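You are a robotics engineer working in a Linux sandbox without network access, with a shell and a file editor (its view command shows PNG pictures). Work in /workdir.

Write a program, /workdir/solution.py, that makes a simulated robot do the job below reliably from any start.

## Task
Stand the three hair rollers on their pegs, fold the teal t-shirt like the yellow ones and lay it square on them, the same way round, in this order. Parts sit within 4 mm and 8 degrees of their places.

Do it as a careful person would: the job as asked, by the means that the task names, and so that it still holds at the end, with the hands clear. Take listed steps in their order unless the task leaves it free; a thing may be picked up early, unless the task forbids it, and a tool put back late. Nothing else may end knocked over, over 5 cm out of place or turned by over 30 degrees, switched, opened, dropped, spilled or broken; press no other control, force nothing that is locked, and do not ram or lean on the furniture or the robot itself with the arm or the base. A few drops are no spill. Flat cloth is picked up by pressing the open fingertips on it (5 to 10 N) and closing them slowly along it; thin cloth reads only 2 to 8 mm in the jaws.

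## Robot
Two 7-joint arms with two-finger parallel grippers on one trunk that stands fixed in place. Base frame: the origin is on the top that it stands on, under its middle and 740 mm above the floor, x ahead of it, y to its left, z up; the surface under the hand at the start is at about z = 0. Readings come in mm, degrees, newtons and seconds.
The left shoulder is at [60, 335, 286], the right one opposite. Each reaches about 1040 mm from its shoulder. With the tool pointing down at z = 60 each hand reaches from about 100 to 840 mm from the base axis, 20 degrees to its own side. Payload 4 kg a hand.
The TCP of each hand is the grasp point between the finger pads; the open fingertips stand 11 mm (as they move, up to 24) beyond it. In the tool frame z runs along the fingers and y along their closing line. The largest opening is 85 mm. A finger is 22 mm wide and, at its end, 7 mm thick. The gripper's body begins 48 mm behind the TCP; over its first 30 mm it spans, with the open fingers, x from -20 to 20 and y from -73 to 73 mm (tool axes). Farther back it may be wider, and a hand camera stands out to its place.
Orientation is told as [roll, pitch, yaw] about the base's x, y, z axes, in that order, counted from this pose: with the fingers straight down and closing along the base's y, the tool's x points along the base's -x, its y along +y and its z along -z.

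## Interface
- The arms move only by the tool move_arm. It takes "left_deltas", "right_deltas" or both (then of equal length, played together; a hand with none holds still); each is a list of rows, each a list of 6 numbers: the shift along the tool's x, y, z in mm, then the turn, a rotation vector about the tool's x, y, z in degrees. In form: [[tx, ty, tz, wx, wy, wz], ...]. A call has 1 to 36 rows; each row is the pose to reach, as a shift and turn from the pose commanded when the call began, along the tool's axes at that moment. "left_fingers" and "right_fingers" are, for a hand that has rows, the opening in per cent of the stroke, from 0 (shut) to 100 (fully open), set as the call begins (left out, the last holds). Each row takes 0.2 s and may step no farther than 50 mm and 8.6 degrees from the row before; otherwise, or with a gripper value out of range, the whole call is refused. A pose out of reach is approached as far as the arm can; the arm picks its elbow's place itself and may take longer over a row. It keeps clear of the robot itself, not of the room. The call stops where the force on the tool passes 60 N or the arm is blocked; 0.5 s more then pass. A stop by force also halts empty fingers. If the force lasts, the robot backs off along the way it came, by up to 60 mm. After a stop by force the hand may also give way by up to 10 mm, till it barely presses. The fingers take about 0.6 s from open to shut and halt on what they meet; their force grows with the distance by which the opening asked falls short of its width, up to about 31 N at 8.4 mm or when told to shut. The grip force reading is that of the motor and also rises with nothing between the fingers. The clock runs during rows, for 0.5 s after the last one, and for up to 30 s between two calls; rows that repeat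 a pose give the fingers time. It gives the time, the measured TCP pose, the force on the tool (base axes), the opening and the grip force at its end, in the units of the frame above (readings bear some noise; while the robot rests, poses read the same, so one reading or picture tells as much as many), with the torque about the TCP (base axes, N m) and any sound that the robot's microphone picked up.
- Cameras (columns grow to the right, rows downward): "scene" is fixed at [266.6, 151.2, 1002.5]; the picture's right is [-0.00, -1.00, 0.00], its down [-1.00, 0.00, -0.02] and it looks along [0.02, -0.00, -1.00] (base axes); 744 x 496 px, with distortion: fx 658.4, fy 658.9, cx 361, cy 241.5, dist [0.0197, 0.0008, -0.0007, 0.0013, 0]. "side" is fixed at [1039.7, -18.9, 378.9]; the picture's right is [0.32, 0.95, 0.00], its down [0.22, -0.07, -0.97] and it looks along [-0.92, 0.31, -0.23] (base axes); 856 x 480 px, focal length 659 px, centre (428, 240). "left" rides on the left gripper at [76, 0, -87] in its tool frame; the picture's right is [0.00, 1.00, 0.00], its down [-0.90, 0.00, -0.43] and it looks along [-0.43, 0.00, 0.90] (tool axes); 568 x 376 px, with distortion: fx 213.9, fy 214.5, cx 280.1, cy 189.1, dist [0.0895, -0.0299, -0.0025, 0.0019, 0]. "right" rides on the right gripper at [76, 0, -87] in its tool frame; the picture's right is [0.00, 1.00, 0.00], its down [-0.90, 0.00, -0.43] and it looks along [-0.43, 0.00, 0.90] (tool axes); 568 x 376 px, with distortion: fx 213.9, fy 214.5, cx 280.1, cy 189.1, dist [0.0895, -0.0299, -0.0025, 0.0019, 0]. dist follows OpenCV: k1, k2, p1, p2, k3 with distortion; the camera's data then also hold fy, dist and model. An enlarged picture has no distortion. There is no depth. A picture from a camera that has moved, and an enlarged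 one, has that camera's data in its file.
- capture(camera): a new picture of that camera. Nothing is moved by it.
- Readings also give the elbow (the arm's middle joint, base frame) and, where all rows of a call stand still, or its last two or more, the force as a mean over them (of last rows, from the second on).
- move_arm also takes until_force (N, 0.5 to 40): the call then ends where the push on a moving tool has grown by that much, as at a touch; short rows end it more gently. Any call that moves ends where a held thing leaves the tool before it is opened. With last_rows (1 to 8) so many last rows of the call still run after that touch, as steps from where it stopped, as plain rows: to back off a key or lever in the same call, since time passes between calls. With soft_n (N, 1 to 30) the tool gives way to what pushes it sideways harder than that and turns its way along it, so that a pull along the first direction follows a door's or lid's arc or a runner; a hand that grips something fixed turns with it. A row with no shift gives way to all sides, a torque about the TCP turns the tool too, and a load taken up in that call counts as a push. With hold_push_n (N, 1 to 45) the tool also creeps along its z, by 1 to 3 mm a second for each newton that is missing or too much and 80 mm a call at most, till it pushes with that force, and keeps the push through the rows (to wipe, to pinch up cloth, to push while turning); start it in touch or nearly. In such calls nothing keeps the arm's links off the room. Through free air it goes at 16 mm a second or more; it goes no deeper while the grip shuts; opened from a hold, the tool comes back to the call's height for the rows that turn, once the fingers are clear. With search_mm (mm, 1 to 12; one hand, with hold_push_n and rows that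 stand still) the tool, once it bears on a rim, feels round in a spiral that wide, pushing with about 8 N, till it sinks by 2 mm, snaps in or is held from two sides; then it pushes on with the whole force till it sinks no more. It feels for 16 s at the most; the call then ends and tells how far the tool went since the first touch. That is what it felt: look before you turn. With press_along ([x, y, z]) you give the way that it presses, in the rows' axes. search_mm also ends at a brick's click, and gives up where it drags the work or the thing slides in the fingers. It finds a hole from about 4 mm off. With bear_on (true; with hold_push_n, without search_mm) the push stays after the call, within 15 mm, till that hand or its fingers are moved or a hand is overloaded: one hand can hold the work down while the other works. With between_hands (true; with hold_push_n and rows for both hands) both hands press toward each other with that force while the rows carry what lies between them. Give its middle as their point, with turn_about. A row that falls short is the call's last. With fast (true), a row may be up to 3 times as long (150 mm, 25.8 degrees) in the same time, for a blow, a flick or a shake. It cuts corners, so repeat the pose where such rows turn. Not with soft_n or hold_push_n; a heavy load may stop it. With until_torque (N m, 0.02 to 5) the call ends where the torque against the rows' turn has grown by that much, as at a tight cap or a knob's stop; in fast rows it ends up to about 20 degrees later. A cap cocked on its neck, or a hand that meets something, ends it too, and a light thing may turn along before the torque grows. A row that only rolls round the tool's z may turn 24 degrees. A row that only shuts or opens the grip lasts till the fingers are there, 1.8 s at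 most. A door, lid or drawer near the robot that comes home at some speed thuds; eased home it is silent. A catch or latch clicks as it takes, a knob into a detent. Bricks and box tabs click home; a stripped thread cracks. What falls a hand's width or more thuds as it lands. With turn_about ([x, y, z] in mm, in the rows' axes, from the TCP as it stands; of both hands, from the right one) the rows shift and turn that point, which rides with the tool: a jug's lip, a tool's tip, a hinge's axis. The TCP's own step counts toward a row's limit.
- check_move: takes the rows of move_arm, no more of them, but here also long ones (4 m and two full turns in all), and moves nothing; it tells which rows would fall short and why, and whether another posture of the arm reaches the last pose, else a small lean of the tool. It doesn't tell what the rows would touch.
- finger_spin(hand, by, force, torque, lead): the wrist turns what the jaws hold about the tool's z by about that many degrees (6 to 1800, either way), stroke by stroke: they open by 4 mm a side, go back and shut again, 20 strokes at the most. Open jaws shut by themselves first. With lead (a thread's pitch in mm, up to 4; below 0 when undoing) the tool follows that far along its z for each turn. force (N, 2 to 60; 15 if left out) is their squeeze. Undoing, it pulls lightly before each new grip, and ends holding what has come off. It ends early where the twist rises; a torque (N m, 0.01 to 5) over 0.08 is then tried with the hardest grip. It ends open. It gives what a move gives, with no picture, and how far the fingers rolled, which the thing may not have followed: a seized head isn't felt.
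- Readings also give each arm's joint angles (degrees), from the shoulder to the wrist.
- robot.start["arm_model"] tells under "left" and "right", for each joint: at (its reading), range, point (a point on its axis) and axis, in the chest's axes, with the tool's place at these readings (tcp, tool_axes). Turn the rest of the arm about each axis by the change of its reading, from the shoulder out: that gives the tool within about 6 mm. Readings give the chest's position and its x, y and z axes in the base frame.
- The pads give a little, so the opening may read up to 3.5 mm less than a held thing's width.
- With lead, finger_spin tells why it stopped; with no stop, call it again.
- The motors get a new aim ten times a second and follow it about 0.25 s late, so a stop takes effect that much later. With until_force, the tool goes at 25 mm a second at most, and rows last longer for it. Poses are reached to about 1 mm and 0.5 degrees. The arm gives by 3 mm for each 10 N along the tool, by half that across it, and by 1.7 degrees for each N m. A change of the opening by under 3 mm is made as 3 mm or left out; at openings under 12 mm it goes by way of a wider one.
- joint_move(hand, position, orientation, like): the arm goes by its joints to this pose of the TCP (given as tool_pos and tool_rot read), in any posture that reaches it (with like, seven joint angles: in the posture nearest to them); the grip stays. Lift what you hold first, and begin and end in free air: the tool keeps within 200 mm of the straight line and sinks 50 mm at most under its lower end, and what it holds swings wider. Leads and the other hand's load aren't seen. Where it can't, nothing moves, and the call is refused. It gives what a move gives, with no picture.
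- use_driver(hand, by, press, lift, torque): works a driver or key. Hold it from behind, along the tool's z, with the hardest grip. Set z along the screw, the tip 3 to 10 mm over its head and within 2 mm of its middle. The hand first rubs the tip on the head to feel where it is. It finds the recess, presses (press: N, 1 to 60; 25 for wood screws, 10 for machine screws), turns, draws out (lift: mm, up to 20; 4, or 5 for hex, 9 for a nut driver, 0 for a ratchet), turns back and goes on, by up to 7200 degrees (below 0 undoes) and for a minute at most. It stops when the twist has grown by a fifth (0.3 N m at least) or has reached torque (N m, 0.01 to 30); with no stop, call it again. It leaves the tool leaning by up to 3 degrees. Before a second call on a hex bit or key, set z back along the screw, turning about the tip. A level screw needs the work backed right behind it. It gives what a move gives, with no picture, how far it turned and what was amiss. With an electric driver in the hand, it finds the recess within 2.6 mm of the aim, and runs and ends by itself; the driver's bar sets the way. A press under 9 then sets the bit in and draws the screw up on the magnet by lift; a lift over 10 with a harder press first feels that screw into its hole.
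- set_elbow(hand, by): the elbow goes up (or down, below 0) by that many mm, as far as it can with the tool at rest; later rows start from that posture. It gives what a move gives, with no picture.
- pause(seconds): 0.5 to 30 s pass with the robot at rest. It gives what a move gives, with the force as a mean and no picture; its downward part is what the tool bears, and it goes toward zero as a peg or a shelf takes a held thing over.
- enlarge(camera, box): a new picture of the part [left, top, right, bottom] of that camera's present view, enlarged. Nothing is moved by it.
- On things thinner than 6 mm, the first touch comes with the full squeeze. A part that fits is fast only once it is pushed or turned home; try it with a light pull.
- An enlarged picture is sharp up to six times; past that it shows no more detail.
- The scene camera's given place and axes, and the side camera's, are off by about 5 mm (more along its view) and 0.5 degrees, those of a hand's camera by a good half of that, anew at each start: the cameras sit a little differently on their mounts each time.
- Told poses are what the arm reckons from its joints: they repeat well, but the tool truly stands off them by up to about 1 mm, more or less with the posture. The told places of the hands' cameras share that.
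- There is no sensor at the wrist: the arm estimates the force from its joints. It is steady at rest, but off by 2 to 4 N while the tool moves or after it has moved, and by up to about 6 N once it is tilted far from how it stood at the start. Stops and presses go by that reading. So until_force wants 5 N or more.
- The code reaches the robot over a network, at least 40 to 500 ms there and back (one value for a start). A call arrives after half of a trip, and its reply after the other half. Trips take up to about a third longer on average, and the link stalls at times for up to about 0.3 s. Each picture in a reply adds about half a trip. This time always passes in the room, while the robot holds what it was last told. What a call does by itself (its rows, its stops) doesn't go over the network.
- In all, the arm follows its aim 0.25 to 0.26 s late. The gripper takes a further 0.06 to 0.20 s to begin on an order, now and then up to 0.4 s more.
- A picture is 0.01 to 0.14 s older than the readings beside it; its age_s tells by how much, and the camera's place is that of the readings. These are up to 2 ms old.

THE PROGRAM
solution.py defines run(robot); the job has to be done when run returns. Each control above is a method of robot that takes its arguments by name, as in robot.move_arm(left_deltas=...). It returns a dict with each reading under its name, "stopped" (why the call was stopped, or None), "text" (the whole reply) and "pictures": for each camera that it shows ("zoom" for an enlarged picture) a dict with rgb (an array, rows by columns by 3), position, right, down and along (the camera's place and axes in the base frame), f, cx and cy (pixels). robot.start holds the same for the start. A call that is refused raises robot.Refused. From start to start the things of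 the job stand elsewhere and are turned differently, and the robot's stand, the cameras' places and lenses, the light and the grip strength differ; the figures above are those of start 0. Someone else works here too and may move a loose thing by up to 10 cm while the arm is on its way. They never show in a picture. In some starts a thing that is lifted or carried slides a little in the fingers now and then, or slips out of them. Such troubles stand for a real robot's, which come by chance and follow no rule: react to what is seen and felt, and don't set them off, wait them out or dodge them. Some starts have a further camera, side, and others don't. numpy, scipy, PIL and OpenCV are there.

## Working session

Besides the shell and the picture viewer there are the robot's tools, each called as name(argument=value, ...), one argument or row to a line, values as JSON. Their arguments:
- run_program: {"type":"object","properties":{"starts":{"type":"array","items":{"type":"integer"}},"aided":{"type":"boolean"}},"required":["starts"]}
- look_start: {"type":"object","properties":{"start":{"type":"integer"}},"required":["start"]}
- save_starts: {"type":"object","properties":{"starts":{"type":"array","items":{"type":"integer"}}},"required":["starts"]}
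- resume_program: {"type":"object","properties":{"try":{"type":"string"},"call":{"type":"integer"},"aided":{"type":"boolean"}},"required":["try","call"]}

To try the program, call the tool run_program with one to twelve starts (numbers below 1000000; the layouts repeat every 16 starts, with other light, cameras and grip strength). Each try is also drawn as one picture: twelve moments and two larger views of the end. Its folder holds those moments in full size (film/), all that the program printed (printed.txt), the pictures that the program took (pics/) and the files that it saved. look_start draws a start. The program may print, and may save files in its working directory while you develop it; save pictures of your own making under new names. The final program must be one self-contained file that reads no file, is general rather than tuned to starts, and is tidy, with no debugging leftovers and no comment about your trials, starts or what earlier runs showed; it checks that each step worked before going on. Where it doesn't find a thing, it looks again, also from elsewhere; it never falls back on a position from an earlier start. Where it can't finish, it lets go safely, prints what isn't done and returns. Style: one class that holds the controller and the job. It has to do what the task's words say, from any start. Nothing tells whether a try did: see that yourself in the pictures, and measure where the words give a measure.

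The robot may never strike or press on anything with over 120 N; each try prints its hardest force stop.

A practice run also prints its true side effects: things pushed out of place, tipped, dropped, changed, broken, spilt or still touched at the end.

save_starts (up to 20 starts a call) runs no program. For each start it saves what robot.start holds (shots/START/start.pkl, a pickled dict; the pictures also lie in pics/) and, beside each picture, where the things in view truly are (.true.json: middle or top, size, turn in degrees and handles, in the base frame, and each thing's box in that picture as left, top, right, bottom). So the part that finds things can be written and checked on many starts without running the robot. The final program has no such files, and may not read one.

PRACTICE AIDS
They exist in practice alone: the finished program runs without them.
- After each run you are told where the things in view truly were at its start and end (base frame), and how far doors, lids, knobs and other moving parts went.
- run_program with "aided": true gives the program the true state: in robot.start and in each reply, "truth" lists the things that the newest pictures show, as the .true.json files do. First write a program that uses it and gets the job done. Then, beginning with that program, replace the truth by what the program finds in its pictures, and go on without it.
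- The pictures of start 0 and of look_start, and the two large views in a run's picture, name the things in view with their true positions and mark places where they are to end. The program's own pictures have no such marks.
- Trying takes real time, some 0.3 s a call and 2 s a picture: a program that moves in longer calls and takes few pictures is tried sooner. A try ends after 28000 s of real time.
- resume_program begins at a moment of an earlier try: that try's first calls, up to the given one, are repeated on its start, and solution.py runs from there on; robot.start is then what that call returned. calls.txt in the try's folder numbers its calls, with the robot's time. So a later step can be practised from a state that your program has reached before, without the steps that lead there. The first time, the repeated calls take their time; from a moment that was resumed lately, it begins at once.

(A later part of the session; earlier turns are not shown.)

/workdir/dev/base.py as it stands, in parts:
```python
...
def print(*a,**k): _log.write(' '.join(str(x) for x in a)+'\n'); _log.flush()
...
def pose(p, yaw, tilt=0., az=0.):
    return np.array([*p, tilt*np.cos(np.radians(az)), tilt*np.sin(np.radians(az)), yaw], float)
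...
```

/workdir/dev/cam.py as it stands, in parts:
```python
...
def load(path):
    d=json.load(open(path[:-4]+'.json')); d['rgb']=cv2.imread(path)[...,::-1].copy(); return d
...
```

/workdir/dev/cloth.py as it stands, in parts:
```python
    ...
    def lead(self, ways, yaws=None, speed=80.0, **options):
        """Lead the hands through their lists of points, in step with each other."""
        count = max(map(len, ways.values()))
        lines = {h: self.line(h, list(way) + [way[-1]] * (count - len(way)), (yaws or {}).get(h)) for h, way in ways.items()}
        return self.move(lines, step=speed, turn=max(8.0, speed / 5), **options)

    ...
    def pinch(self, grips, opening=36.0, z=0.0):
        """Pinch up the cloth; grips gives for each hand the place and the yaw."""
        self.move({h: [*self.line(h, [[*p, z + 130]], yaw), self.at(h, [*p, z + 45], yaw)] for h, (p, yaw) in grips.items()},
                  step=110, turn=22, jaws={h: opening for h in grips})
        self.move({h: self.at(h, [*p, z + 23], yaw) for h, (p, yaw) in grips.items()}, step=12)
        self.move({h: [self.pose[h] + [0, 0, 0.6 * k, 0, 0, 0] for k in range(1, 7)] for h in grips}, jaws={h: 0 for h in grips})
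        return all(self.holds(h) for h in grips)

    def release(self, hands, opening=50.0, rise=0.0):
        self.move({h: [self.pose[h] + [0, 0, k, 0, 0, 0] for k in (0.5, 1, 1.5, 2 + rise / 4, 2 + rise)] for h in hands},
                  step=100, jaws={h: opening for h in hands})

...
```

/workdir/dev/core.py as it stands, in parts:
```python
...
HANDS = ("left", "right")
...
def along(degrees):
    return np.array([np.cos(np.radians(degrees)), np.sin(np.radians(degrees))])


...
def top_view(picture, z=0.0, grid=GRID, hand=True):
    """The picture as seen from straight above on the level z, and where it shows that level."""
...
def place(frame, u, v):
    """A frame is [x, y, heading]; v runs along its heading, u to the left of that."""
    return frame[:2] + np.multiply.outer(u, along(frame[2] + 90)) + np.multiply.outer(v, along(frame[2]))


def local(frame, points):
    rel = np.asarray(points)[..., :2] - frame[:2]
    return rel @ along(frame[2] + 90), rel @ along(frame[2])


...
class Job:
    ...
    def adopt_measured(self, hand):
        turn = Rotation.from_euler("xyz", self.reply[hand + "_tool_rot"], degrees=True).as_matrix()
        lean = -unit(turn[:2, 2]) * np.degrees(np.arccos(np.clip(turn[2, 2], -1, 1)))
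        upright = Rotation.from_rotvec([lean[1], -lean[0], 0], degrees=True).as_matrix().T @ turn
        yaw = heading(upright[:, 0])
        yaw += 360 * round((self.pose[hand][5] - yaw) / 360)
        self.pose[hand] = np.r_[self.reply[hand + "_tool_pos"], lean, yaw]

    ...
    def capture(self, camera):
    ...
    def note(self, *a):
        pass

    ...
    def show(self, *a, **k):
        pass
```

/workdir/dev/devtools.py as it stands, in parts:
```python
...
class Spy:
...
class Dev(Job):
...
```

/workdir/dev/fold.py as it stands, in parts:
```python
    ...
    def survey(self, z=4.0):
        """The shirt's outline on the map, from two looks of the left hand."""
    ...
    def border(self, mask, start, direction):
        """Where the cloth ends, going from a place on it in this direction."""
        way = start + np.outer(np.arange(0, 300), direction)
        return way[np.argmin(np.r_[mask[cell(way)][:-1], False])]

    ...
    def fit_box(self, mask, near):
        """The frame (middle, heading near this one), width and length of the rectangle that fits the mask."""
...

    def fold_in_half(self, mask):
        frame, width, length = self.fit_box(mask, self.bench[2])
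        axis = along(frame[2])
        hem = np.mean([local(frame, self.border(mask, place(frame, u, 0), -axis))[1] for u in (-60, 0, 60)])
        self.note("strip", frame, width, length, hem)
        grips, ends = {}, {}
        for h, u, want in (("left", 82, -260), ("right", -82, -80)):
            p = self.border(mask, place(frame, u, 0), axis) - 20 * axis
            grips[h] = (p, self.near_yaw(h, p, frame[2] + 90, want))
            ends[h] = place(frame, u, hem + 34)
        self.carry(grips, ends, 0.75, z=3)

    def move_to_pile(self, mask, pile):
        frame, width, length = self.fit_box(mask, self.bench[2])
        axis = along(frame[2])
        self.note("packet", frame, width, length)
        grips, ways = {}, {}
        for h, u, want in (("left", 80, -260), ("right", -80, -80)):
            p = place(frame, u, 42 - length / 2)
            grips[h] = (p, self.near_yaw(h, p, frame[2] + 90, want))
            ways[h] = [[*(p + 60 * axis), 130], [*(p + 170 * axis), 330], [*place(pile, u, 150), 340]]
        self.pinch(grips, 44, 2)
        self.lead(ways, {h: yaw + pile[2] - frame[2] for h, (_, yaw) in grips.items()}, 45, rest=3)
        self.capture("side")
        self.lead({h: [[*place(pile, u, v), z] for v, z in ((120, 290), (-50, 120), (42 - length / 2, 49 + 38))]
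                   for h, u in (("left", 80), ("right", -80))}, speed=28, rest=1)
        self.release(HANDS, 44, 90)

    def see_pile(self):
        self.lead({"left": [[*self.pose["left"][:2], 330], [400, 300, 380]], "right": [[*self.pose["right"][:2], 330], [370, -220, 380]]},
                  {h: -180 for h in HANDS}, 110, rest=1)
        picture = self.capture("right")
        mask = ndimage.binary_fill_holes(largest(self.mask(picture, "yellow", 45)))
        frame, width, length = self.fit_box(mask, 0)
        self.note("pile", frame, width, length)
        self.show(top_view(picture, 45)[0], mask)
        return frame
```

```bash
cd /workdir; cat dev/rollers.py dev/devtools.py dev/x2.py dev/x3.py dev/mk.sh dev/sheet.py dev/look.py
```

```text
    # ---- hair rollers

    def circles(self, picture, middle, z, peg=False):
        """The rollers' bores, or the pegs' tops, that lie on the level z round about middle."""
        steps = np.arange(-260.0, 260.0)
        grid = middle + np.stack(np.meshgrid(steps, steps, indexing="ij"), -1)
        rgb, seen = top_view(picture, z, grid, hand=False)
        rgb = cv2.GaussianBlur(rgb.astype(np.float32), (0, 0), 0.8)
        level = np.log(rgb[..., 1] + 6) if peg else np.log(np.maximum(rgb[..., 0] - rgb[..., 1], 0) + 6)
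        inside, outside = (7.0, 11.5) if peg else (12.5, 7.5)

        def ring(image, radius):
            return np.array([cv2.warpAffine(image, np.c_[np.eye(2), radius * along(a)], image.shape,
                                            flags=cv2.INTER_LINEAR | cv2.WARP_INVERSE_MAP) for a in range(0, 360, 24)])
        edges = np.sort(ring(level, inside) - ring(level, outside), 0)
        score = edges[2] + edges.mean(0)
        if not peg:
            score += 0.5 * (ring(level, 13.5) - ring(level, 17.5)).mean(0)
        pink = np.median(ring(chroma(rgb, 0.5)[..., 0].copy(), inside), 0) - self.wood[picture["camera"]][0] > 0.3
        good = (edges[2] > (0.3 if peg else 0.1)) & (pink != peg) & ndimage.minimum_filter(seen, 21, mode="constant")
        found = []
        for i, j in np.argwhere(good & (score == ndimage.maximum_filter(score, 21))):
            near = np.s_[i - 4:i + 5, j - 4:j + 5]
            weight = np.maximum(score[near] - 0.75 * score[i, j], 1e-9)
            found.append(np.tensordot(weight, grid[near], 2) / weight.sum())
        return found

    def facing(self, hand, point):
        """The yaw with which the hand's camera looks outwards over the point."""
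        return heading(point - self.shoulder[hand][:2]) - 30

    def look_down(self, hand, point, height, turn=0.0):
        """A picture with the hand's camera right over the point."""
        yaw = self.facing(hand, point) + turn
        self.travel(hand, [*(point + CAMERA_OUT * along(yaw)), height], yaw)
        return self.capture(hand)

    def see_stand(self, picture, near):
        """The stand's three places as (xy, has a roller), or nothing; and the bare pegs in view."""
        pegs = self.circles(picture, near, PEG_TOP, peg=True)
        sites = [(p, False) for p in pegs] + [(p, True) for p in self.circles(picture, near, SEAT + ROLLER_LENGTH)]

        def misfit(three):
            a, b, c = (site[0] for site in three)
            return abs(dist(a, c) - 2 * PEG_PITCH) + 2 * dist((a + c) / 2, b)
        stand = min(itertools.permutations(sites, 3), key=misfit, default=())
        self.note("stand", stand, stand and misfit(stand))
        return list(stand) if stand and misfit(stand) < 12 else [], [p for p in pegs if dist(p, near) < 160]

    def find_stand(self):
        """Look at the stand from above: where it was last, then at each dark brown block in view."""
        def hints():
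            if self.stand:
                yield self.stand[1][0]
            for picture in self.views():
                yield from self.blobs(self.mask(picture, "brown", SEAT), 3000, 20000)[:2]
        for hint in hints():
            for _ in range(2):
                hand = self.nearer_hand(hint)
                picture = self.look_down(hand, hint, 270)
                stand, pegs = self.see_stand(picture, hint)
                if stand:
                    self.stand = stand
                    return hand, picture
                if not pegs:
                    break
                hint = np.mean(pegs, 0)
        raise RuntimeError("the roller stand was not found")

    def loose_pink(self, picture):
        """Pink blobs, less the rollers that are on the stand."""
        pink = self.mask(picture, "pink", 35.0)
        eye = np.asarray(picture["position"])
        for place, taken in self.stand:
            for z in np.arange(SEAT, SEAT + ROLLER_LENGTH + 1, 15.5) if taken else ():
                spot = eye[:2] + (place - eye[:2]) * (eye[2] - 35) / (eye[2] - z)
                pink &= np.linalg.norm(GRID - spot, axis=-1) > 28
        return self.blobs(pink, 350, 9000)

    def standing_rollers(self, picture, near):
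        seated = [project(picture, [[*p, SEAT + ROLLER_LENGTH]]) for p, taken in self.stand if taken]
        return [p for p in self.circles(picture, near, BOARD + ROLLER_LENGTH)
                if all(dist(project(picture, [[*p, BOARD + ROLLER_LENGTH]]), q) > 14 for q in seated)]

    def calibrate(self, hand, roller):
        """The roller seems to move as the hand turns round it, by as much as the camera sits off its told place."""
        first = tool_axes(self.pose[hand])[:2, :2]
        again = self.standing_rollers(self.look_down(hand, roller, 165, -130), roller)
        shift = min((p - roller for p in again), key=np.linalg.norm, default=None)
        if shift is not None and np.linalg.norm(shift) < 22:
            self.camera_shift[hand] = np.r_[np.linalg.solve(first - tool_axes(self.pose[hand])[:2, :2], shift), 0]
            self.note("camera", self.camera_shift[hand])

    def upright(self, point, yaw, lean):
        """A pose that leans about the jaws' closing line only, towards the side of the hand's camera."""
        return np.r_[point, -lean * along(yaw), yaw]

    def inward_lean(self, hand, point, yaw):
        """The least such lean with which the elbow bends far enough for a point close to the shoulder."""
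        rel = np.asarray(point, float) - self.shoulder[hand]
        leans = np.radians(np.arange(0, 41))
        span = np.linalg.norm(rel + 310 * np.c_[np.outer(np.sin(leans), along(yaw)), np.cos(leans)], axis=1)
        return float(np.argmax(np.r_[span[:-1] > 260, True]))

    def take_roller(self, hand, roller, peg):
        """Grip the standing roller near this place; gives the lean that it is held with, or None."""
        for attempt in range(4):
            loose = self.standing_rollers(self.look_down(hand, roller, 165), roller)
            self.note("loose", loose)
            if not loose:
                return None
            before, roller = roller, min(loose, key=lambda p: dist(p, roller))
            if dist(before, roller) < 25:
                if hand in self.camera_shift or attempt > 1:
                    break
                self.calibrate(hand, roller)
        others = [p for p in loose if p is not roller] + [p for p, _ in self.stand]
        yaw, grip = self.facing(hand, roller), BOARD + GRIP_HEIGHT

        def crowding(turn):
            pads = [roller + side * 36 * along(yaw + turn + 90) for side in (-1, 1)]
            return abs(turn) / 20 + sum(max(48 - dist(p, q), 0) for p in others for q in pads)
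        yaw += min(range(-90, 21, 10), key=crowding)
        lean = max(self.inward_lean(hand, [*peg, SEAT + GRIP_HEIGHT], self.facing(hand, peg)),
                   self.inward_lean(hand, [*roller, grip], yaw))
        self.move({hand: [self.upright([*roller, z], yaw, lean) for z in (135, 100)]}, step=70, turn=16, rest=1, jaws={hand: 50})
        if self.move({hand: self.upright([*roller, grip], yaw, lean)}, step=16, rest=1):
            self.move({hand: self.pose[hand]}, rest=3, jaws={hand: 21})
            if 24 < self.reply[hand + "_grip_width"] < 34 and self.move({hand: self.pose[hand] + [0, 0, 110, 0, 0, 0]}, step=40):
                return lean
        self.let_go([hand], 50, 90)
        return None

    def seat_roller(self, hand, peg, lean):
        """Carry the held roller to the bare peg, look at that once more, and push the roller down over it."""
        for _ in range(3):
            yaw = self.facing(hand, peg)
            if not self.move({hand: self.at(hand, [*(peg + CAMERA_OUT * along(yaw)), 175], yaw)}, step=40, rest=1):
                break
            pegs = self.circles(self.capture(hand), peg, PEG_TOP, peg=True)
            self.note("pegs", pegs)
            before, peg = peg, min(pegs, key=lambda p: dist(p, peg), default=peg)
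            if dist(before, peg) < 25:
                break
        over = [self.upright([*peg, GRIP_HEIGHT + z], yaw, lean) for z in (118, 82)]
        if self.reply[hand + "_grip_width"] > 24 and self.move({hand: over}, step=30, rest=1):
            self.move({hand: self.upright([*peg, GRIP_HEIGHT + SEAT - 4], yaw, lean)}, step=10, until_force=7)
            self.note("depth", self.reply[hand + "_tool_pos"][2] - GRIP_HEIGHT)
            if self.reply[hand + "_tool_pos"][2] - GRIP_HEIGHT > PEG_TOP - 18:
                self.move({hand: self.pose[hand]}, rest=2, hold_push_n=10, search_mm=7,
                          press_along=[float(v) for v in -tool_axes(self.pose[hand])[2]])
                self.adopt_measured(hand)
                self.note("depth after search", self.reply[hand + "_tool_pos"][2] - GRIP_HEIGHT)
        self.let_go([hand], 46, 80)

    def do_rollers(self):
        for _ in range(12):
            hand, picture = self.find_stand()
            bare = [p for p, taken in self.stand if not taken]
            if not bare:
                return
            peg = min(bare, key=lambda p: dist(p, self.shoulder[hand][:2]))
            hints = self.standing_rollers(picture, peg) or next(
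                filter(None, map(self.loose_pink, itertools.chain([picture], self.views()))), None)
            if not hints:
                raise RuntimeError("a hair roller was not found")
            lean = self.take_roller(hand, min(hints, key=lambda p: dist(p, peg)), peg)
            if lean is not None:
                self.seat_roller(hand, peg, lean)
        raise RuntimeError("not all hair rollers are on their pegs")


import os, time, pickle, re
_log = open('log.txt', 'a')
def log(*a):
    _log.write(' '.join(str(np.round(x, 1).tolist()) if isinstance(x, np.ndarray) else str(x) for x in a) + '\n'); _log.flush()
_m = re.search(r'start(\d+)', os.getcwd())
START = int(_m.group(1)) if _m else -1
class Spy:
    def __init__(s, robot):
        s.r = robot; s.start = robot.start; s.Refused = robot.Refused; s.n = 0; s.truth = None; s.t = robot.start.get('time', 0); s.things = {}
    def __getattr__(s, name):
        def call(**k):
            t = time.time(); L = getattr(s.r, name)(**k); s.n += 1
            for x in L.get('truth', []) or []:
                if 'teal' in x['name']: s.truth = x
            if 'time' in L:
                hs = [h for h in HANDS if h + '_deltas' in k or k.get('hand') == h]
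                n = len(k[hs[0] + '_deltas']) if name == 'move_arm' else 0
                I = lambda v: ','.join('%.0f' % a for a in v)
                log('#%d %s n=%d t=%.1f dt=%.1f real=%.0f' % (s.n, name[:4], n, L['time'], L['time'] - s.t, time.time() - t),
                    *['%s %s F%s w%.1f E%s J%s' % (h[0].upper(), I(L[h + '_tool_pos']), I(L[h + '_contact_force']), L[h + '_grip_width'], I(L[h + '_elbow'][:2]), I(L[h + '_joint angles'])) for h in hs],
                    (L['stopped'] or '')[:110], *[l[:400] for l in L['text'].split('\n') if re.search('hardest|sound|heard|short|reach', l)])
                s.t = L['time']
            else:
                log('#%d %s %s' % (s.n, name, k.get('camera', '')), *([np.array(s.truth['own_corners'], int), np.array(s.truth['neck'], int), s.truth['lies_open']] if s.truth and name == 'capture' else []))
            return L
        return call
class Dev(Job):
    k = 0
    def capture(self, camera):
        if camera == 'side':
            try: return self.robot.capture(camera=camera)
            except Exception: return None
        return super().capture(camera)
    def note(self, *a):
        def f(x):
            if isinstance(x, np.ndarray): return np.round(x, 1).tolist()
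            if isinstance(x, (list, tuple)): return [f(y) for y in x]
            if isinstance(x, (float, np.floating)): return round(float(x), 2)
            return x
        log(*[f(x) for x in a])
    def show(self, rgb, mask=None, marks=(), lines=(), name=''):
        im = np.ascontiguousarray(rgb[..., ::-1]); self.k += 1
        tr = self.robot.truth
        with open('v%02d.pkl' % self.k, 'wb') as f: pickle.dump(dict(rgb=rgb, mask=mask, truth=tr, call=self.robot.n), f)
        px = lambda p: (int((p[1] - MAP_Y[0]) / CELL), int((p[0] - MAP_X[0]) / CELL))
        if mask is not None:
            cv2.drawContours(im, cv2.findContours(mask.astype(np.uint8), cv2.RETR_LIST, cv2.CHAIN_APPROX_NONE)[0], -1, (255, 255, 255), 1)
        if tr:
            for p, c in zip(tr['own_corners'] + [tr['neck']], [(0, 0, 255), (0, 140, 255), (255, 0, 0), (255, 200, 0), (255, 0, 255)]):
                cv2.circle(im, px(p), 4, c, -1 if p[2] < 70 else 1)
        for p in marks: cv2.drawMarker(im, px(p), (0, 255, 0), cv2.MARKER_CROSS, 10, 1)
        for l in lines: cv2.polylines(im, [np.array([px(p) for p in l])], True, (0, 255, 255), 1)
        im = np.ascontiguousarray(im[::-1, ::-1])
        cv2.imwrite('v%02d.png' % self.k, im)
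        log('view', self.k, name)

L, R = HANDS
def run(robot):
    j = Dev(Spy(robot))
    j.lead({L: [[430, 200, 450]], R: [[370, -250, 400]]}, {L: -180, R: -180}, 110)
    j.raise_elbow(L); j.raise_elbow(R)
    m = j.see_shirt(L); j.capture(R)
    P = GRID[m]; c = P.mean(0); d = unit(P[np.linalg.norm(P - c, axis=1).argmax()] - c)
    p, a = j.tip(m, d, 20)
    j.pinch({L: (p, j.near_yaw(L, p, a, -200))})
    j.hang_and_pass(L)
    j.lead({L: [[450, 300, 330]], R: [[390, 60, 330]]}); j.release([L], 70)
    j.hang_and_pass(R)
    span = j.stretch(span=480)
    j.capture('side')
    h = span / 2 - 12
    j.lead({L: [[500, 150 + h, 400], [350, 330, 220], [210, 255, 70]], R: [[500, 150 - h, 400], [350, -170, 230], [180, -200, 130]]}, speed=45)
    j.see_shirt('scene')
    j.release([L], 70)
    j.lead({L: [[230, 255, 220], [450, 200, 380]]}, {L: -180}, 110)
    j.take_tip(L, np.array([1., 0]))
    span = j.stretch(x=380, span=300)
    j.capture('side')
    ev, eu, o = along(8), along(98), np.array([70., 110.])
    P = lambda u, v, z: [*(o + u * eu + v * ev), z]
    s = span - 15
    if span > 350:
        j.lead({L: [P(-230, 30 + s, 500)], R: [P(-230, 30, 500)]}, {L: -170, R: -170}, 60, rest=2)
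        j.capture('side')
        j.lead({L: [P(-200, 30 + s, 450), P(110, 30 + s, 120), P(200, 20 + s, 30)], R: [P(-200, 30, 450), P(90, 30, 100), P(110, 25, 30)]}, speed=40)
    else:
        j.lead({L: [[520, 110 + s / 2, 500], [130, 60 + s / 2, 60]], R: [[520, 110 - s / 2, 500], [130, 60 - s / 2, 60]]}, speed=45)
    j.release(HANDS, 50, 100)
    j.lead({L: [[*j.pose[L][:2], 250], [450, 150, 500]], R: [[200, 0, 250], [330, -280, 380]]}, {L: -180, R: -180}, 110)
    j.see_shirt(L); j.capture('side'); j.see_shirt('scene')

L, R = HANDS
def run(robot):
    j = Dev(Spy(robot))
    for h in HANDS: j.pose[h][5] = -180; j.adopt_measured(h)
    pile = j.see_pile()
    m = j.survey(); f, q = j.fit_shirt(m)
    j.flip(m, f)
    m = j.survey(); f, q = j.fit_shirt(m, FOLD, range(-20, 40, 10))
    j.flip(m, f)
    m = j.survey(); f, q = j.fit_shirt(m, FOLD, range(-20, 40, 10))
    j.fold_right_side(m, f)
    m = j.survey(8); j.show(j.seen_rgb, m)
    j.fold_in_half(m)
    m = j.survey(12); j.show(j.seen_rgb, m)
    j.move_to_pile(m, pile)
    j.lead({"left": [[*j.pose["left"][:2], 330], [400, 300, 380]], "right": [[*j.pose["right"][:2], 330], [370, -220, 380]]}, {h: -180 for h in HANDS}, 110, rest=1)
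    p = j.capture(R); j.show(top_view(p, 60)[0]); j.capture('side')
#!/bin/bash
cd /workdir; cat dev/core.py dev/rollers.py dev/cloth.py dev/fold.py dev/devtools.py "$1" > solution.py; python3 -m py_compile solution.py && echo built
import sys,glob,cv2,numpy as np,os
# sheet.py RUN views(comma or 'all' or negative) [starts] [scale] [cols]
run=sys.argv[1]; views=sys.argv[2]; starts=sys.argv[3].split(',') if len(sys.argv)>3 and sys.argv[3]!='-' else None
sc=float(sys.argv[4]) if len(sys.argv)>4 else 0.8; cols=int(sys.argv[5]) if len(sys.argv)>5 else 4
ims=[]
for d in sorted(glob.glob(f'/workdir/runs/{run}_*start*'),key=lambda d:int(''.join(c for c in d.split('start')[1].split('_')[0] if c.isdigit()))):
    s=d.split('start')[1].split('_')[0]
    if starts and s not in starts: continue
    fs=sorted(glob.glob(d+'/v[0-9]*.png'))
    if views!='all':
        sel=[]
        for v in views.split(','):
            if ':' in v: a,b=v.split(':'); sel+=fs[int(a)-1 if int(a)>0 else int(a):int(b) if b else None]
            else:
                i=int(v)-1 if int(v)>0 else int(v); sel.append(fs[i] if -len(fs)<=i<len(fs) else None)
        fs=sel
    for f in fs:
        im=cv2.imread(f) if f else np.zeros((460,660,3),np.uint8)
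        if im.shape[:2]==(460,660): im=im[100:410,130:540] if int(s)%16!=8 else im[40:350,40:450]
        else: im=cv2.resize(im,(410,310))
        im=np.clip(im*(130/max(np.percentile(im[...,1],85),40)),0,255).astype(np.uint8)
        im=cv2.resize(im,None,fx=sc,fy=sc,interpolation=cv2.INTER_AREA if sc<1 else cv2.INTER_CUBIC)
        cv2.putText(im,f's{s} {os.path.basename(f)[:-4] if f else ""}',(3,14),0,0.5,(255,255,255),1); ims.append(im)
while len(ims)%cols: ims.append(ims[0]*0)
cv2.imwrite('/tmp/a.png',np.vstack([np.hstack(ims[i:i+cols]) for i in range(0,len(ims),cols)]))
import sys,glob,cv2,numpy as np,os,subprocess
# look.py RUN start [scale] [cols]: top views and side pictures of one try
run,s=sys.argv[1:3]; sc=sys.argv[3] if len(sys.argv)>3 else '1.0'; cols=sys.argv[4] if len(sys.argv)>4 else '4'
subprocess.run(['python3','/workdir/dev/sheet.py',run,'all',s,sc,cols]); a=cv2.imread('/tmp/a.png')
fs=[f for f in sorted(glob.glob(f'/workdir/runs/{run}_start{s}/pics/*side*.png')) if '/000_' not in f]
w=a.shape[1]//4; ims=[cv2.resize(cv2.imread(f),(w,w*480//856),interpolation=cv2.INTER_AREA) for f in fs]
while len(ims)%4: ims.append(ims[0]*0)
r=[np.pad(np.hstack(ims[i:i+4]),((0,0),(0,a.shape[1]-4*w),(0,0))) for i in range(0,len(ims),4)]
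cv2.imwrite('/tmp/a.png',np.vstack([a]+r))
```

```bash
cd /workdir; cat runs/015_start107/log.txt | cut -c1-230; python3 dev/look.py 015 107 1.0 4; nproc; free -g
```

```text
#1 move n=5 t=166.5 dt=1.8 real=1 L 400,299,379 F0,2,-1 w49.6 E103,335 J1,6,-4,87,0,90,-5 R 370,-219,380 F-1,-0,-1 w49.6 E100,-317 J25,6,6,87,-0,92,-19 
#2 capture right [[69, 215, 10], [100, 29, 2], [372, -18, 1], [438, 360, 27]] [446, 130, 2] 0.72
pile [326.1, -209.8, 25.0] 198.86 216.92
view 1 
#3 move n=5 t=169.0 dt=2.5 real=1 L 410,129,399 F-0,2,-1 w85.3 E148,305 J19,13,-14,75,3,92,-33 R 329,-300,381 F2,-1,-1 w85.3 E93,-326 J17,4,12,90,-0,100,-5 
#4 capture left [[69, 215, 10], [100, 29, 2], [372, -18, 1], [438, 360, 27]] [446, 130, 2] 0.72
#5 move n=3 t=170.8 dt=1.8 real=1 L 249,109,300 F1,2,-0 w85.3 E101,313 J30,6,-21,102,2,80,-52 
#6 capture left [[69, 215, 10], [100, 29, 2], [372, -18, 1], [438, 360, 27]] [446, 130, 2] 0.72
fit [77.2, 120.3, 363.2] 0.88 0.82
view 2 
#7 move n=7 t=173.8 dt=3.0 real=4 L 464,33,45 F1,3,-0 w29.6 E320,192 J29,45,-11,94,12,42,-49 R 104,13,44 F0,-0,0 w29.9 E124,-112 J75,33,-10,124,14,24,-93 
#8 move n=2 t=174.8 dt=1.0 real=6 L 464,32,26 F1,1,4 w29.9 E328,185 J30,46,-11,95,12,40,-49 R 104,15,26 F-1,-2,11 w30.4 E122,-95 J76,35,-8,125,14,20,-94 
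#9 move n=6 t=181.4 dt=6.6 real=42 L 464,32,27 F1,2,0 w3.5 E330,189 J29,47,-12,94,13,40,-50 R 104,15,27 F-0,2,4 w3.5 E127,-97 J75,35,-10,125,17,21,-96 
#10 move n=10 t=184.1 dt=2.7 real=16 L 526,10,430 F-0,2,-1 w3.5 E259,227 J29,32,-14,41,8,99,-41 R 170,-40,429 F-1,-2,-2 w3.2 E77,-315 J55,3,-15,81,1,100,-67 
#11 move n=4 t=186.3 dt=2.2 real=21 L 557,14,430 F-2,1,-2 w3.5 E265,231 J27,33,-13,40,8,95,-39 R 141,-44,428 F1,-1,0 w3.2 E70,-325 J57,2,-18,83,0,100,-71 stopped in row 3 (right hand): the force on the tool changed by as much as w
span 419.89
#12 move n=7 t=188.3 dt=2.0 real=16 L 587,-164,440 F-1,2,-1 w3.2 E257,178 J39,36,-12,40,10,70,-55 R 183,-219,440 F1,-0,-0 w3.2 E-43,-457 J49,-23,3,99,2,100,-38 
#13 capture side [[185, -157, 124], [177, -235, 390], [528, -205, 283], [548, -102, 72]] [623, -177, 329] 0.2
#14 move n=18 t=192.9 dt=4.6 real=37 L 500,259,34 F-1,2,-1 w3.2 E334,324 J2,41,-9,107,11,33,-27 R 95,203,34 F-0,-2,0 w3.2 E151,-58 J72,43,-14,108,9,12,-82 
#15 move n=5 t=195.0 dt=2.1 real=11 L 500,259,126 F1,2,0 w40.3 E276,332 J1,31,-12,102,8,47,-24 R 94,203,128 F0,0,-2 w40.0 E141,-119 J70,33,-17,104,6,26,-80 
#16 move n=9 t=197.9 dt=2.9 real=3 L 410,130,399 F1,2,-1 w84.7 E152,311 J15,13,-20,75,5,92,-34 R 329,-300,381 F0,1,-0 w85.3 E90,-328 J15,4,10,91,-1,99,-5 
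#17 capture left [[127, -44, 2], [90, 175, 14], [442, 108, 7], [505, -75, 6]] [543, 181, 2] 0.75
#18 move n=3 t=199.6 dt=1.7 real=2 L 250,110,298 F0,1,0 w84.7 E105,315 J25,7,-27,102,3,80,-53 
#19 capture left [[127, -44, 2], [90, 175, 14], [442, 108, 7], [505, -75, 6]] [543, 181, 2] 0.75
fit [98.3, 93.0, 11.8] 0.96 0.95
view 3 
#20 move n=5 t=202.9 dt=3.3 real=5 L 531,73,45 F-1,3,-0 w30.4 E357,230 J20,48,-15,86,16,47,-53 R 142,-6,46 F-1,-3,0 w30.4 E146,-129 J68,32,-10,127,14,22,-79 
#21 move n=2 t=203.9 dt=1.0 real=4 L 532,73,26 F-1,2,3 w30.4 E365,225 J20,50,-15,87,16,45,-53 R 141,-6,26 F2,-2,5 w30.4 E147,-108 J70,35,-8,128,16,19,-80 
#22 move n=6 t=210.5 dt=6.6 real=36 L 532,73,27 F-0,2,-1 w3.5 E364,226 J20,50,-15,87,16,45,-53 R 141,-6,28 F1,-0,1 w3.5 E146,-110 J70,34,-8,128,15,19,-80 
#23 move n=10 t=214.1 dt=3.6 real=21 L 564,15,429 F-1,2,-1 w3.5 E274,236 J25,34,-18,40,12,95,-49 R 171,-40,431 F1,-1,-2 w3.2 E78,-316 J52,3,-18,81,1,100,-58 
#24 move n=4 t=216.0 dt=1.9 real=13 L 584,17,430 F-4,1,-0 w3.5 E276,240 J24,34,-18,40,12,92,-47 R 150,-42,430 F5,1,-1 w3.2 E72,-323 J54,2,-20,82,1,100,-62 stopped in row 3 (right hand): the force on the tool changed by as much as 
span 437.15
#25 move n=7 t=218.0 dt=2.0 real=11 L 606,-159,440 F-2,1,-3 w3.5 E272,183 J36,38,-17,39,14,70,-55 R 183,-220,440 F2,1,0 w3.2 E-53,-447 J44,-23,2,99,1,100,-35 
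#26 capture side [[176, -220, 379], [197, -204, 168], [507, -102, 82], [566, -200, 279]] [633, -140, 334] 0.19
#27 move n=18 t=222.3 dt=4.3 real=22 L 518,263,33 F-3,3,-1 w3.5 E344,342 J-1,43,-14,103,16,35,-30 R 92,202,34 F3,-2,-1 w3.2 E158,-59 J71,43,-16,108,15,12,-87 
#28 move n=5 t=224.5 dt=2.2 real=10 L 517,263,125 F1,1,-1 w40.3 E291,352 J-4,34,-18,99,14,50,-28 R 92,203,127 F-0,-1,0 w40.3 E155,-120 J67,34,-22,104,11,26,-85 
#29 move n=9 t=227.5 dt=3.0 real=3 L 410,130,398 F-1,0,-0 w85.3 E157,320 J10,14,-27,76,6,92,-36 R 329,-300,380 F2,0,0 w85.3 E92,-329 J12,4,6,90,-0,100,-6 
#30 capture left [[93, 173, 7], [122, -23, 2], [477, -63, 1], [478, 113, 8]] [546, 193, 2] 0.71
#31 move n=3 t=229.8 dt=2.3 real=1 L 252,109,298 F-1,2,-1 w85.3 E111,318 J20,8,-33,102,4,80,-54 
#32 capture left [[93, 173, 7], [122, -23, 2], [477, -63, 1], [478, 113, 8]] [546, 193, 2] 0.71
fit [96.2, 120.7, 8.1] 0.96 0.92
view 4 
edge 102.67 [147.2, -26.3] [463.2, -41.4]
#33 move n=5 t=233.2 dt=3.4 real=2 L 468,-41,45 F-1,2,-0 w30.4 E346,173 J30,51,-22,83,23,50,-68 R 145,-27,46 F-1,0,2 w29.6 E158,-140 J64,31,-13,130,18,21,-84 
#34 move n=2 t=234.2 dt=1.0 real=3 L 469,-40,26 F0,2,5 w30.4 E351,167 J30,53,-22,83,24,48,-68 R 146,-26,26 F-1,-1,7 w29.6 E159,-118 J66,34,-10,131,20,17,-85 
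#35 move n=6 t=241.6 dt=7.4 real=62 L 469,-40,27 F0,1,1 w2.9 E350,167 J30,53,-22,83,23,48,-68 R 145,-27,27 F0,-0,1 w3.5 E156,-119 J67,34,-10,131,19,17,-86 
#36 move n=13 t=244.8 dt=3.2 real=25 L 438,158,32 F-0,2,2 w2.0 E328,288 J10,40,-20,112,26,31,-57 R 133,55,32 F0,-3,3 w3.5 E151,-90 J71,38,-12,116,16,27,-86 
#37 capture side [[93, 167, 7], [111, 52, 6], [447, 150, 7], [478, 113, 5]] [546, 193, 2] 0.53
#38 move n=5 t=247.1 dt=2.3 real=11 L 437,159,123 F1,2,0 w36.0 E272,320 J4,31,-28,108,20,46,-52 R 133,56,124 F-0,1,0 w36.5 E145,-161 J65,27,-19,112,13,43,-84 
#39 move n=7 t=249.7 dt=2.6 real=2 L 410,130,399 F1,2,0 w85.3 E168,331 J3,15,-38,75,10,92,-40 R 328,-300,380 F1,1,-0 w85.3 E91,-328 J14,4,8,91,-0,99,-5 
#40 capture left [[94, 168, 7], [112, 46, 13], [447, 136, 23], [480, 101, 7]] [547, 184, 2] 0.54
#41 move n=3 t=252.1 dt=2.4 real=1 L 251,109,298 F0,2,-1 w85.3 E120,324 J12,9,-42,102,6,80,-56 
#42 capture left [[94, 168, 7], [112, 46, 13], [447, 136, 23], [480, 101, 7]] [547, 184, 2] 0.54
view 5 
strip [323.1, 143.5, 6.0] 202.99 456.9 -228.67
#43 move n=7 t=254.9 dt=2.8 real=3 L 524,258,45 F-2,17,-4 w30.7 E376,497 J-26,59,-61,100,60,58,27 R 542,76,50 F4,-17,4 w29.6 E363,-144 J32,58,-14,63,11,59,50 
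#44 move n=2 t=256.5 dt=1.6 real=7 L 524,257,27 F-4,16,4 w30.4 E384,494 J-26,60,-59,101,61,56,26 R 542,77,31 F3,-18,8 w29.6 E368,-144 J32,59,-14,65,12,56,50 
#45 move n=6 t=259.3 dt=2.8 real=14 L 525,257,28 F-2,15,-2 w4.1 E382,494 J-26,60,-59,101,62,56,26 R 542,76,32 F2,-16,5 w2.0 E367,-143 J32,59,-14,64,12,57,50 
#46 move n=21 t=263.7 dt=4.4 real=30 L 142,220,69 F-10,28,-12 w4.1 E319,271 J15,40,-57,142,42,46,-23 R 154,33,62 F11,-25,13 w2.0 E168,-144 J61,31,-16,123,14,22,7  left hand out of reach, approached as far as the arm can: row 19 (r
#47 capture side [[100, 178, 6], [118, 61, 15], [219, 130, 5], [191, 89, 11]] [159, 145, 41] 0.28
#48 move n=5 t=267.2 dt=3.5 real=13 L 145,219,157 F-14,35,-12 w36.0 E409,354 J-2,57,-104,135,39,82,-44 R 153,35,153 F12,-34,9 w36.0 E129,-215 J62,19,-15,118,3,39,15 
#49 move n=9 t=271.3 dt=4.1 real=4 L 218,181,274 F-0,2,-1 w85.3 E321,410 J-14,41,-97,108,25,96,-62 R 172,9,253 F-0,0,-0 w85.3 E-83,-113 J126,37,87,100,-31,85,10  right hand out of reach, approached as far as the arm can: row 5 (ro
#50 capture left [[100, 177, 5], [117, 62, 8], [219, 130, 5], [192, 88, 11]] [117, 136, 9] 0.28
#51 move n=3 t=272.8 dt=1.5 real=1 L 239,130,289 F-24,38,-20 w82.4 E236,387 J-14,27,-92,106,25,86,-81 
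#52 set_ n=0 t=274.5 dt=1.7 real=1 L 236,132,290 F-22,36,-17 w82.9 E136,349 J-7,12,-67,106,11,81,-61  left hand out of reach, approached as far as the arm can: row 1
#53 capture left [[100, 177, 5], [117, 62, 8], [219, 130, 5], [192, 88, 11]] [117, 136, 9] 0.28
view 6 
packet [207.7, 135.7, 5.0] 209.54 221.41
#54 move n=5 t=278.8 dt=4.3 real=3 L 135,199,128 F-1,2,-0 w44.1 E452,366 J-3,70,-108,138,46,81,-52 R 125,39,100 F-3,-1,-2 w44.1 E-36,-122 J117,32,43,117,-22,41,39 stopped in row 5 (left hand): the force on the tool passed its limi
#55 move n=9 t=281.2 dt=2.4 real=10 L 136,199,56 F1,4,5 w44.1 E472,344 J-0,79,-94,141,60,77,-52 R 126,38,26 F-0,1,2 w44.7 E-34,-67 J111,41,36,121,-32,28,46 stopped in row 9 (left hand): the force on the tool passed its limit at 72
#56 move n=6 t=283.4 dt=2.2 real=14 L 137,198,60 F4,2,3 w0.0 E470,336 J1,78,-94,140,59,78,-52 R 125,37,30 F-3,-1,2 w5.2 E-23,-71 J109,40,34,121,-32,29,47  stops so far: 3, the hardest at 72 N
#57 move n=21 t=288.2 dt=4.8 real=24 L 435,-82,344 F28,-1,14 w0.0 E353,203 J25,50,-74,47,49,107,-10 R 493,-219,326 F-29,5,-18 w4.9 E170,-220 J48,21,46,83,-12,81,116  stops so far: 3, the hardest at 72 N
#58 capture side [[499, -269, 168], [474, -208, 308], [480, -196, 183], [483, -179, 226]] [457, -232, 247] 0.11
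#59 move n=17 t=292.4 dt=4.2 real=20 L 238,-177,98 F18,-4,26 w0.0 E351,114 J38,60,-66,85,57,70,-48 R 285,-313,82 F-14,6,-16 w4.9 E178,-237 J41,20,41,144,-25,24,138  stops so far: 3, the hardest at 72 N
#60 move n=5 t=294.5 dt=2.1 real=15 L 238,-175,183 F22,-1,17 w43.5 E335,127 J38,55,-70,77,50,81,-44 R 290,-312,163 F-21,3,-21 w44.1 E81,-314 J54,3,49,136,0,43,113  stops so far: 3, the hardest at 72 N
#61 move n=11 t=295.9 dt=1.4 real=2 L 257,-175,244 F-0,1,0 w43.5 E320,142 J38,50,-69,69,44,86,-52 R 289,-312,225 F4,1,-1 w44.1 E70,-328 J57,0,50,124,3,64,89 stopped in row 3 (right hand): the force on the tool passed its limit at 
#62 capture right [[403, -307, 4], [270, -290, 52], [378, -250, 79], [352, -244, 90]] [313, -253, 57] 0.18
view 7 
#63 capture side [[403, -307, 4], [270, -290, 52], [378, -250, 79], [352, -244, 90]] [313, -253, 57] 0.18
2
               total        used        free      shared  buff/cache   available
Mem:               3           0           3           0           0           3
Swap:              0           0           0
```

View /tmp/a.png

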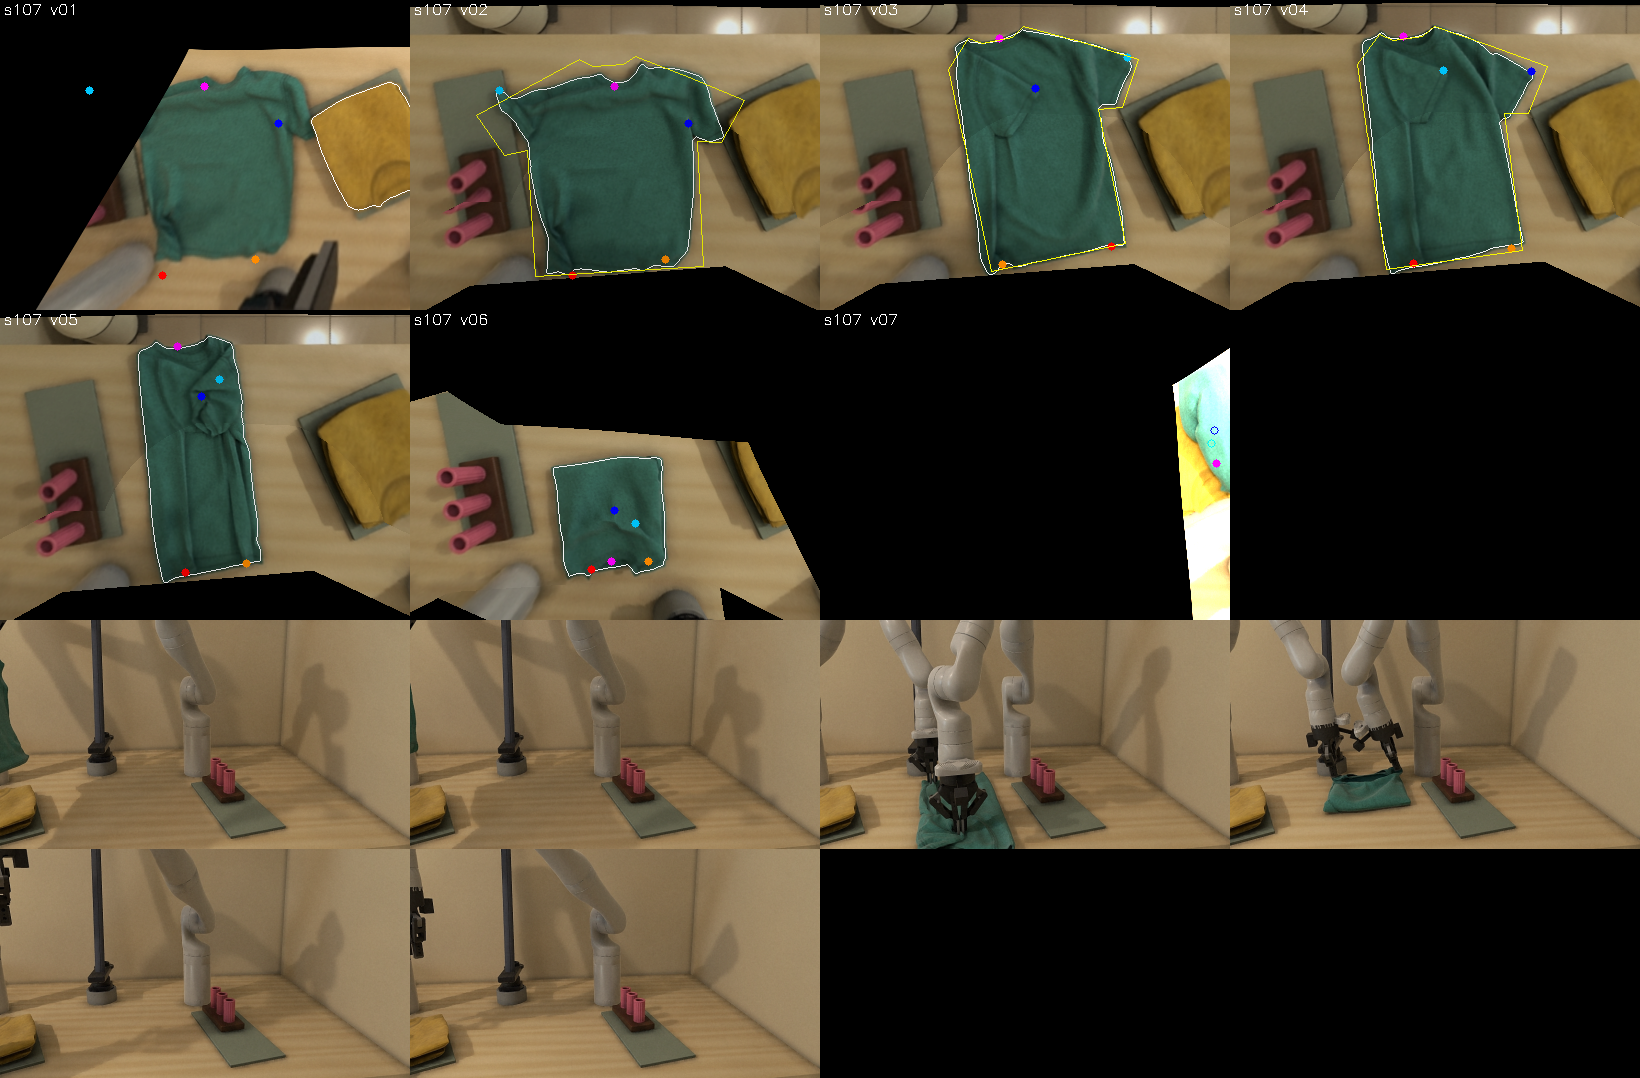

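View /workdir/start0/pics/000_scene.png

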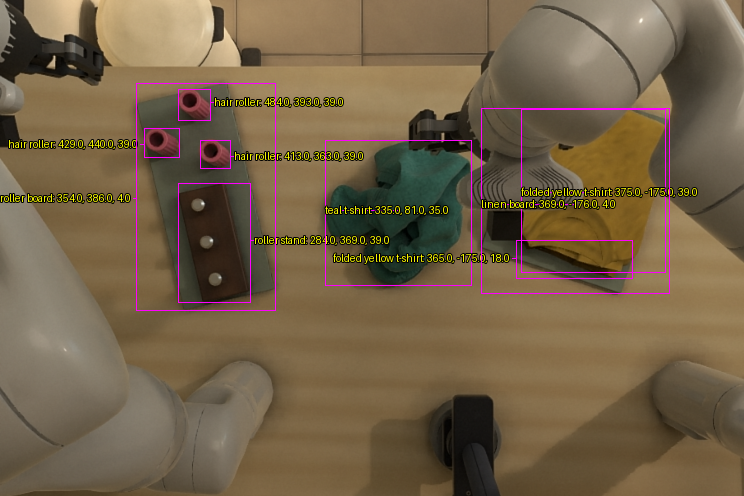

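```bash
cd /workdir; python3 - <<'E'
import json,pickle,glob
t=json.load(open(glob.glob('shots/0/pics/*scene*.true.json')[0]))
for x in (t if isinstance(t,list) else t.get('things',t)):
    if 'shirt' in x['name']: print(x)
for k in (3,4,5,6):
    print(pickle.load(open(f'runs/015_start107/v0{k}.pkl','rb'))['truth'])
E
ls runs/015_start107 runs/015_start107/pics; sed -n 120,140p runs/015_start107/calls.txt | cut -c1-150; python3 - <<'E'
import pickle
s=pickle.load(open('/workdir/shots/0/start.pkl','rb'))
print(s['arm_model']['left']['range'])
E
```

```text
{'name': 'teal t-shirt', 'centre': [335.0, 81.0, 35.0], 'corners': [[432.0, 79.0, 34.0], [318.0, 204.0, 5.0], [221.0, 111.0, 3.0], [387.0, -4.0, 61.0]], 'top_z': 104.0, 'own_corners': [[360.0, 21.0, 1.0], [313.0, 72.0, 1.0], [347.0, 187.0, 2.0], [375.0, 105.0, 1.0]], 'lies_open': 0.17, 'neck': [356.0, 96.0, 78.0], 'box': [325, 140, 471, 285]}
{'name': 'folded yellow t-shirt', 'centre': [375.0, -175.0, 39.0], 'size': [215.0, 244.0, 21.0], 'yaw': 73.0, 'tilt': 0, 'foot_top_z': [29.0, 49.0], 'box': [521, 109, 665, 272]}
{'name': 'folded yellow t-shirt', 'centre': [365.0, -175.0, 18.0], 'size': [215.0, 244.0, 21.0], 'yaw': 70.0, 'tilt': 0, 'foot_top_z': [6.0, 30.0], 'box': [516, 240, 632, 278]}
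{'name': 'teal t-shirt', 'centre': [344.0, 113.0, 6.0], 'corners': [[513.0, -71.0, 13.0], [528.0, 268.0, 9.0], [75.0, 210.0, 2.0], [127.0, -71.0, 11.0]], 'top_z': 29.0, 'own_corners': [[127.0, -44.0, 2.0], [90.0, 175.0, 14.0], [442.0, 108.0, 7.0], [505.0, -75.0, 6.0]], 'lies_open': 0.75, 'neck': [543.0, 181.0, 2.0]}
{'name': 'teal t-shirt', 'centre': [349.0, 127.0, 6.0], 'corners': [[477.0, -63.0, 1.0], [542.0, 266.0, 16.0], [69.0, 218.0, 2.0], [130.0, -53.0, 2.0]], 'top_z': 32.0, 'own_corners': [[93.0, 173.0, 7.0], [122.0, -23.0, 2.0], [477.0, -63.0, 1.0], [478.0, 113.0, 8.0]], 'lies_open': 0.71, 'neck': [546.0, 193.0, 2.0]}
{'name': 'teal t-shirt', 'centre': [347.0, 139.0, 8.0], 'corners': [[556.0, 76.0, 6.0], [542.0, 254.0, 19.0], [70.0, 212.0, 7.0], [110.0, 13.0, 4.0]], 'top_z': 31.0, 'own_corners': [[94.0, 168.0, 7.0], [112.0, 46.0, 13.0], [447.0, 136.0, 23.0], [480.0, 101.0, 7.0]], 'lies_open': 0.54, 'neck': [547.0, 184.0, 2.0]}
{'name': 'teal t-shirt', 'centre': [214.0, 133.0, 14.0], 'corners': [[323.0, 33.0, 11.0], [305.0, 257.0, 13.0], [77.0, 225.0, 11.0], [114.0, 20.0, 2.0]], 'top_z': 47.0, 'own_corners': [[100.0, 177.0, 5.0], [117.0, 62.0, 8.0], [219.0, 130.0, 5.0], [192.0, 88.0, 11.0]], 'lies_open': 0.28, 'neck': [117.0, 136.0, 9.0]}
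runs/015_start107:
calls.txt
film
film.png
log.txt
pics
printed.txt
solution.py
v01.pkl
v01.png
v02.pkl
v02.png
v03.pkl
v03.png
v04.pkl
v04.png
v05.pkl
v05.png
v06.pkl
v06.png
v07.pkl
v07.png

runs/015_start107/pics:
119_right.json
119_right.png
121_left.json
121_left.png
123_left.json
123_left.png
132_side.json
132_side.png
137_left.json
137_left.png
139_left.json
139_left.png
147_side.json
147_side.png
152_left.json
152_left.png
154_left.json
154_left.png
160_side.json
160_side.png
164_left.json
164_left.png
166_left.json
166_left.png
172_side.json
172_side.png
175_left.json
175_left.png
178_left.json
178_left.png
184_side.json
184_side.png
189_right.json
189_right.png
190_side.json
190_side.png
120 224.5 s move_arm
121 227.5 s move_arm
122 227.6 s capture
123 229.8 s move_arm
124 229.9 s capture
125 233.2 s move_arm
126 234.2 s move_arm
127 241.6 s move_arm
128 244.8 s move_arm
129 244.9 s capture
130 247.1 s move_arm
131 249.7 s move_arm
132 249.8 s capture
133 252.1 s move_arm
134 252.2 s capture
135 254.9 s move_arm
136 256.5 s move_arm
137 259.3 s move_arm
138 263.7 s move_arm
139 263.8 s capture
140 267.2 s move_arm
[[-175.0, 175.0], [-126.0, 126.0], [-175.0, 175.0], [2.0, 145.0], [-175.0, 175.0], [-117.0, 117.0], [-175.0, 175.0]]
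```

```bash
cd /workdir; python3 - <<'E'
import re
s=open('dev/fold.py').read()
a=s.index('    def fold_in_half'); b=s.index('    def see_pile')
s=s[:a]+'''    def fold_in_half(self, mask):
        """Take the shoulders, draw the strip away from the robot, and fold the shoulders back onto the hem."""
        frame, width, length = self.fit_box(mask, self.bench[2])
        axis, drag = along(frame[2]), 105.0
        hem = np.mean([local(frame, self.border(mask, place(frame, u, 0), -axis))[1] for u in (-60, 0, 60)])
        sides = {"left": 82, "right": -82}
        top = np.mean([local(frame, self.border(mask, place(frame, u, 0), axis))[1] for u in sides.values()]) - 22
        self.note("strip", frame, width, length, hem, top)
        self.pinch({h: (place(frame, u, top), frame[2] - 180) for h, u in sides.items()}, 30, 2)
        start, end = top + drag, hem + drag + 5
        rows = [(top + 30, 45), (start, 50)] + [(start + (end - start) * s, z) for s, z in ((0.13, 130), (0.5, 200), (0.86, 125), (1, 48))]
        self.lead({h: [[*place(frame, u * 1.04, v), z] for v, z in rows] for h, u in sides.items()}, speed=32, rest=1)
        self.capture("side")
        self.release(HANDS, 36, 90)

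    def move_to_pile(self, mask, pile, end=-1):
        frame, width, length = self.fit_box(mask, self.bench[2])
        self.note("packet", frame, width, length)
        sides = {"left": 78, "right": -78}
        v = end * (length / 2 - (52 if end < 0 else 24))
        self.pinch({h: (place(frame, u, v), frame[2] - 180) for h, u in sides.items()}, 44, 3)
        self.lead({h: [[*place(frame, u, v - end * 50), 140], [*place(frame, u, v - end * 140), 310], [*place(pile, u, -end * 130), 330]]
                   for h, u in sides.items()}, {h: pile[2] - 180 for h in HANDS}, 45, rest=3)
        self.capture("side")
        self.lead({h: [[*place(pile, u, s), z] for s, z in ((-end * 120, 270), (end * 10, 150), (v, 49 + 36))]
                   for h, u in sides.items()}, speed=28, rest=1)
        self.capture("side")
        self.release(HANDS, 44, 90)

'''+s[b:]
open('dev/fold.py','w').write(s)
E
cat > dev/x3.py <<'E'

L, R = HANDS
def run(robot):
    j = Dev(Spy(robot))
    for h in HANDS: j.pose[h][5] = -180; j.adopt_measured(h)
    pile = j.see_pile()
    m = j.survey(8); j.show(j.seen_rgb, m)
    j.fold_in_half(m)
    m = j.survey(12); j.show(j.seen_rgb, m); j.capture('side')
    j.move_to_pile(m, pile)
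    j.lead({"left": [[*j.pose["left"][:2], 330], [400, 300, 380]], "right": [[*j.pose["right"][:2], 330], [370, -220, 380]]}, {h: -180 for h in HANDS}, 110, rest=1)
    p = j.capture(R); j.show(top_view(p, 60)[0]); j.capture('side')
E
dev/mk.sh dev/x3.py
```

```text
built
```

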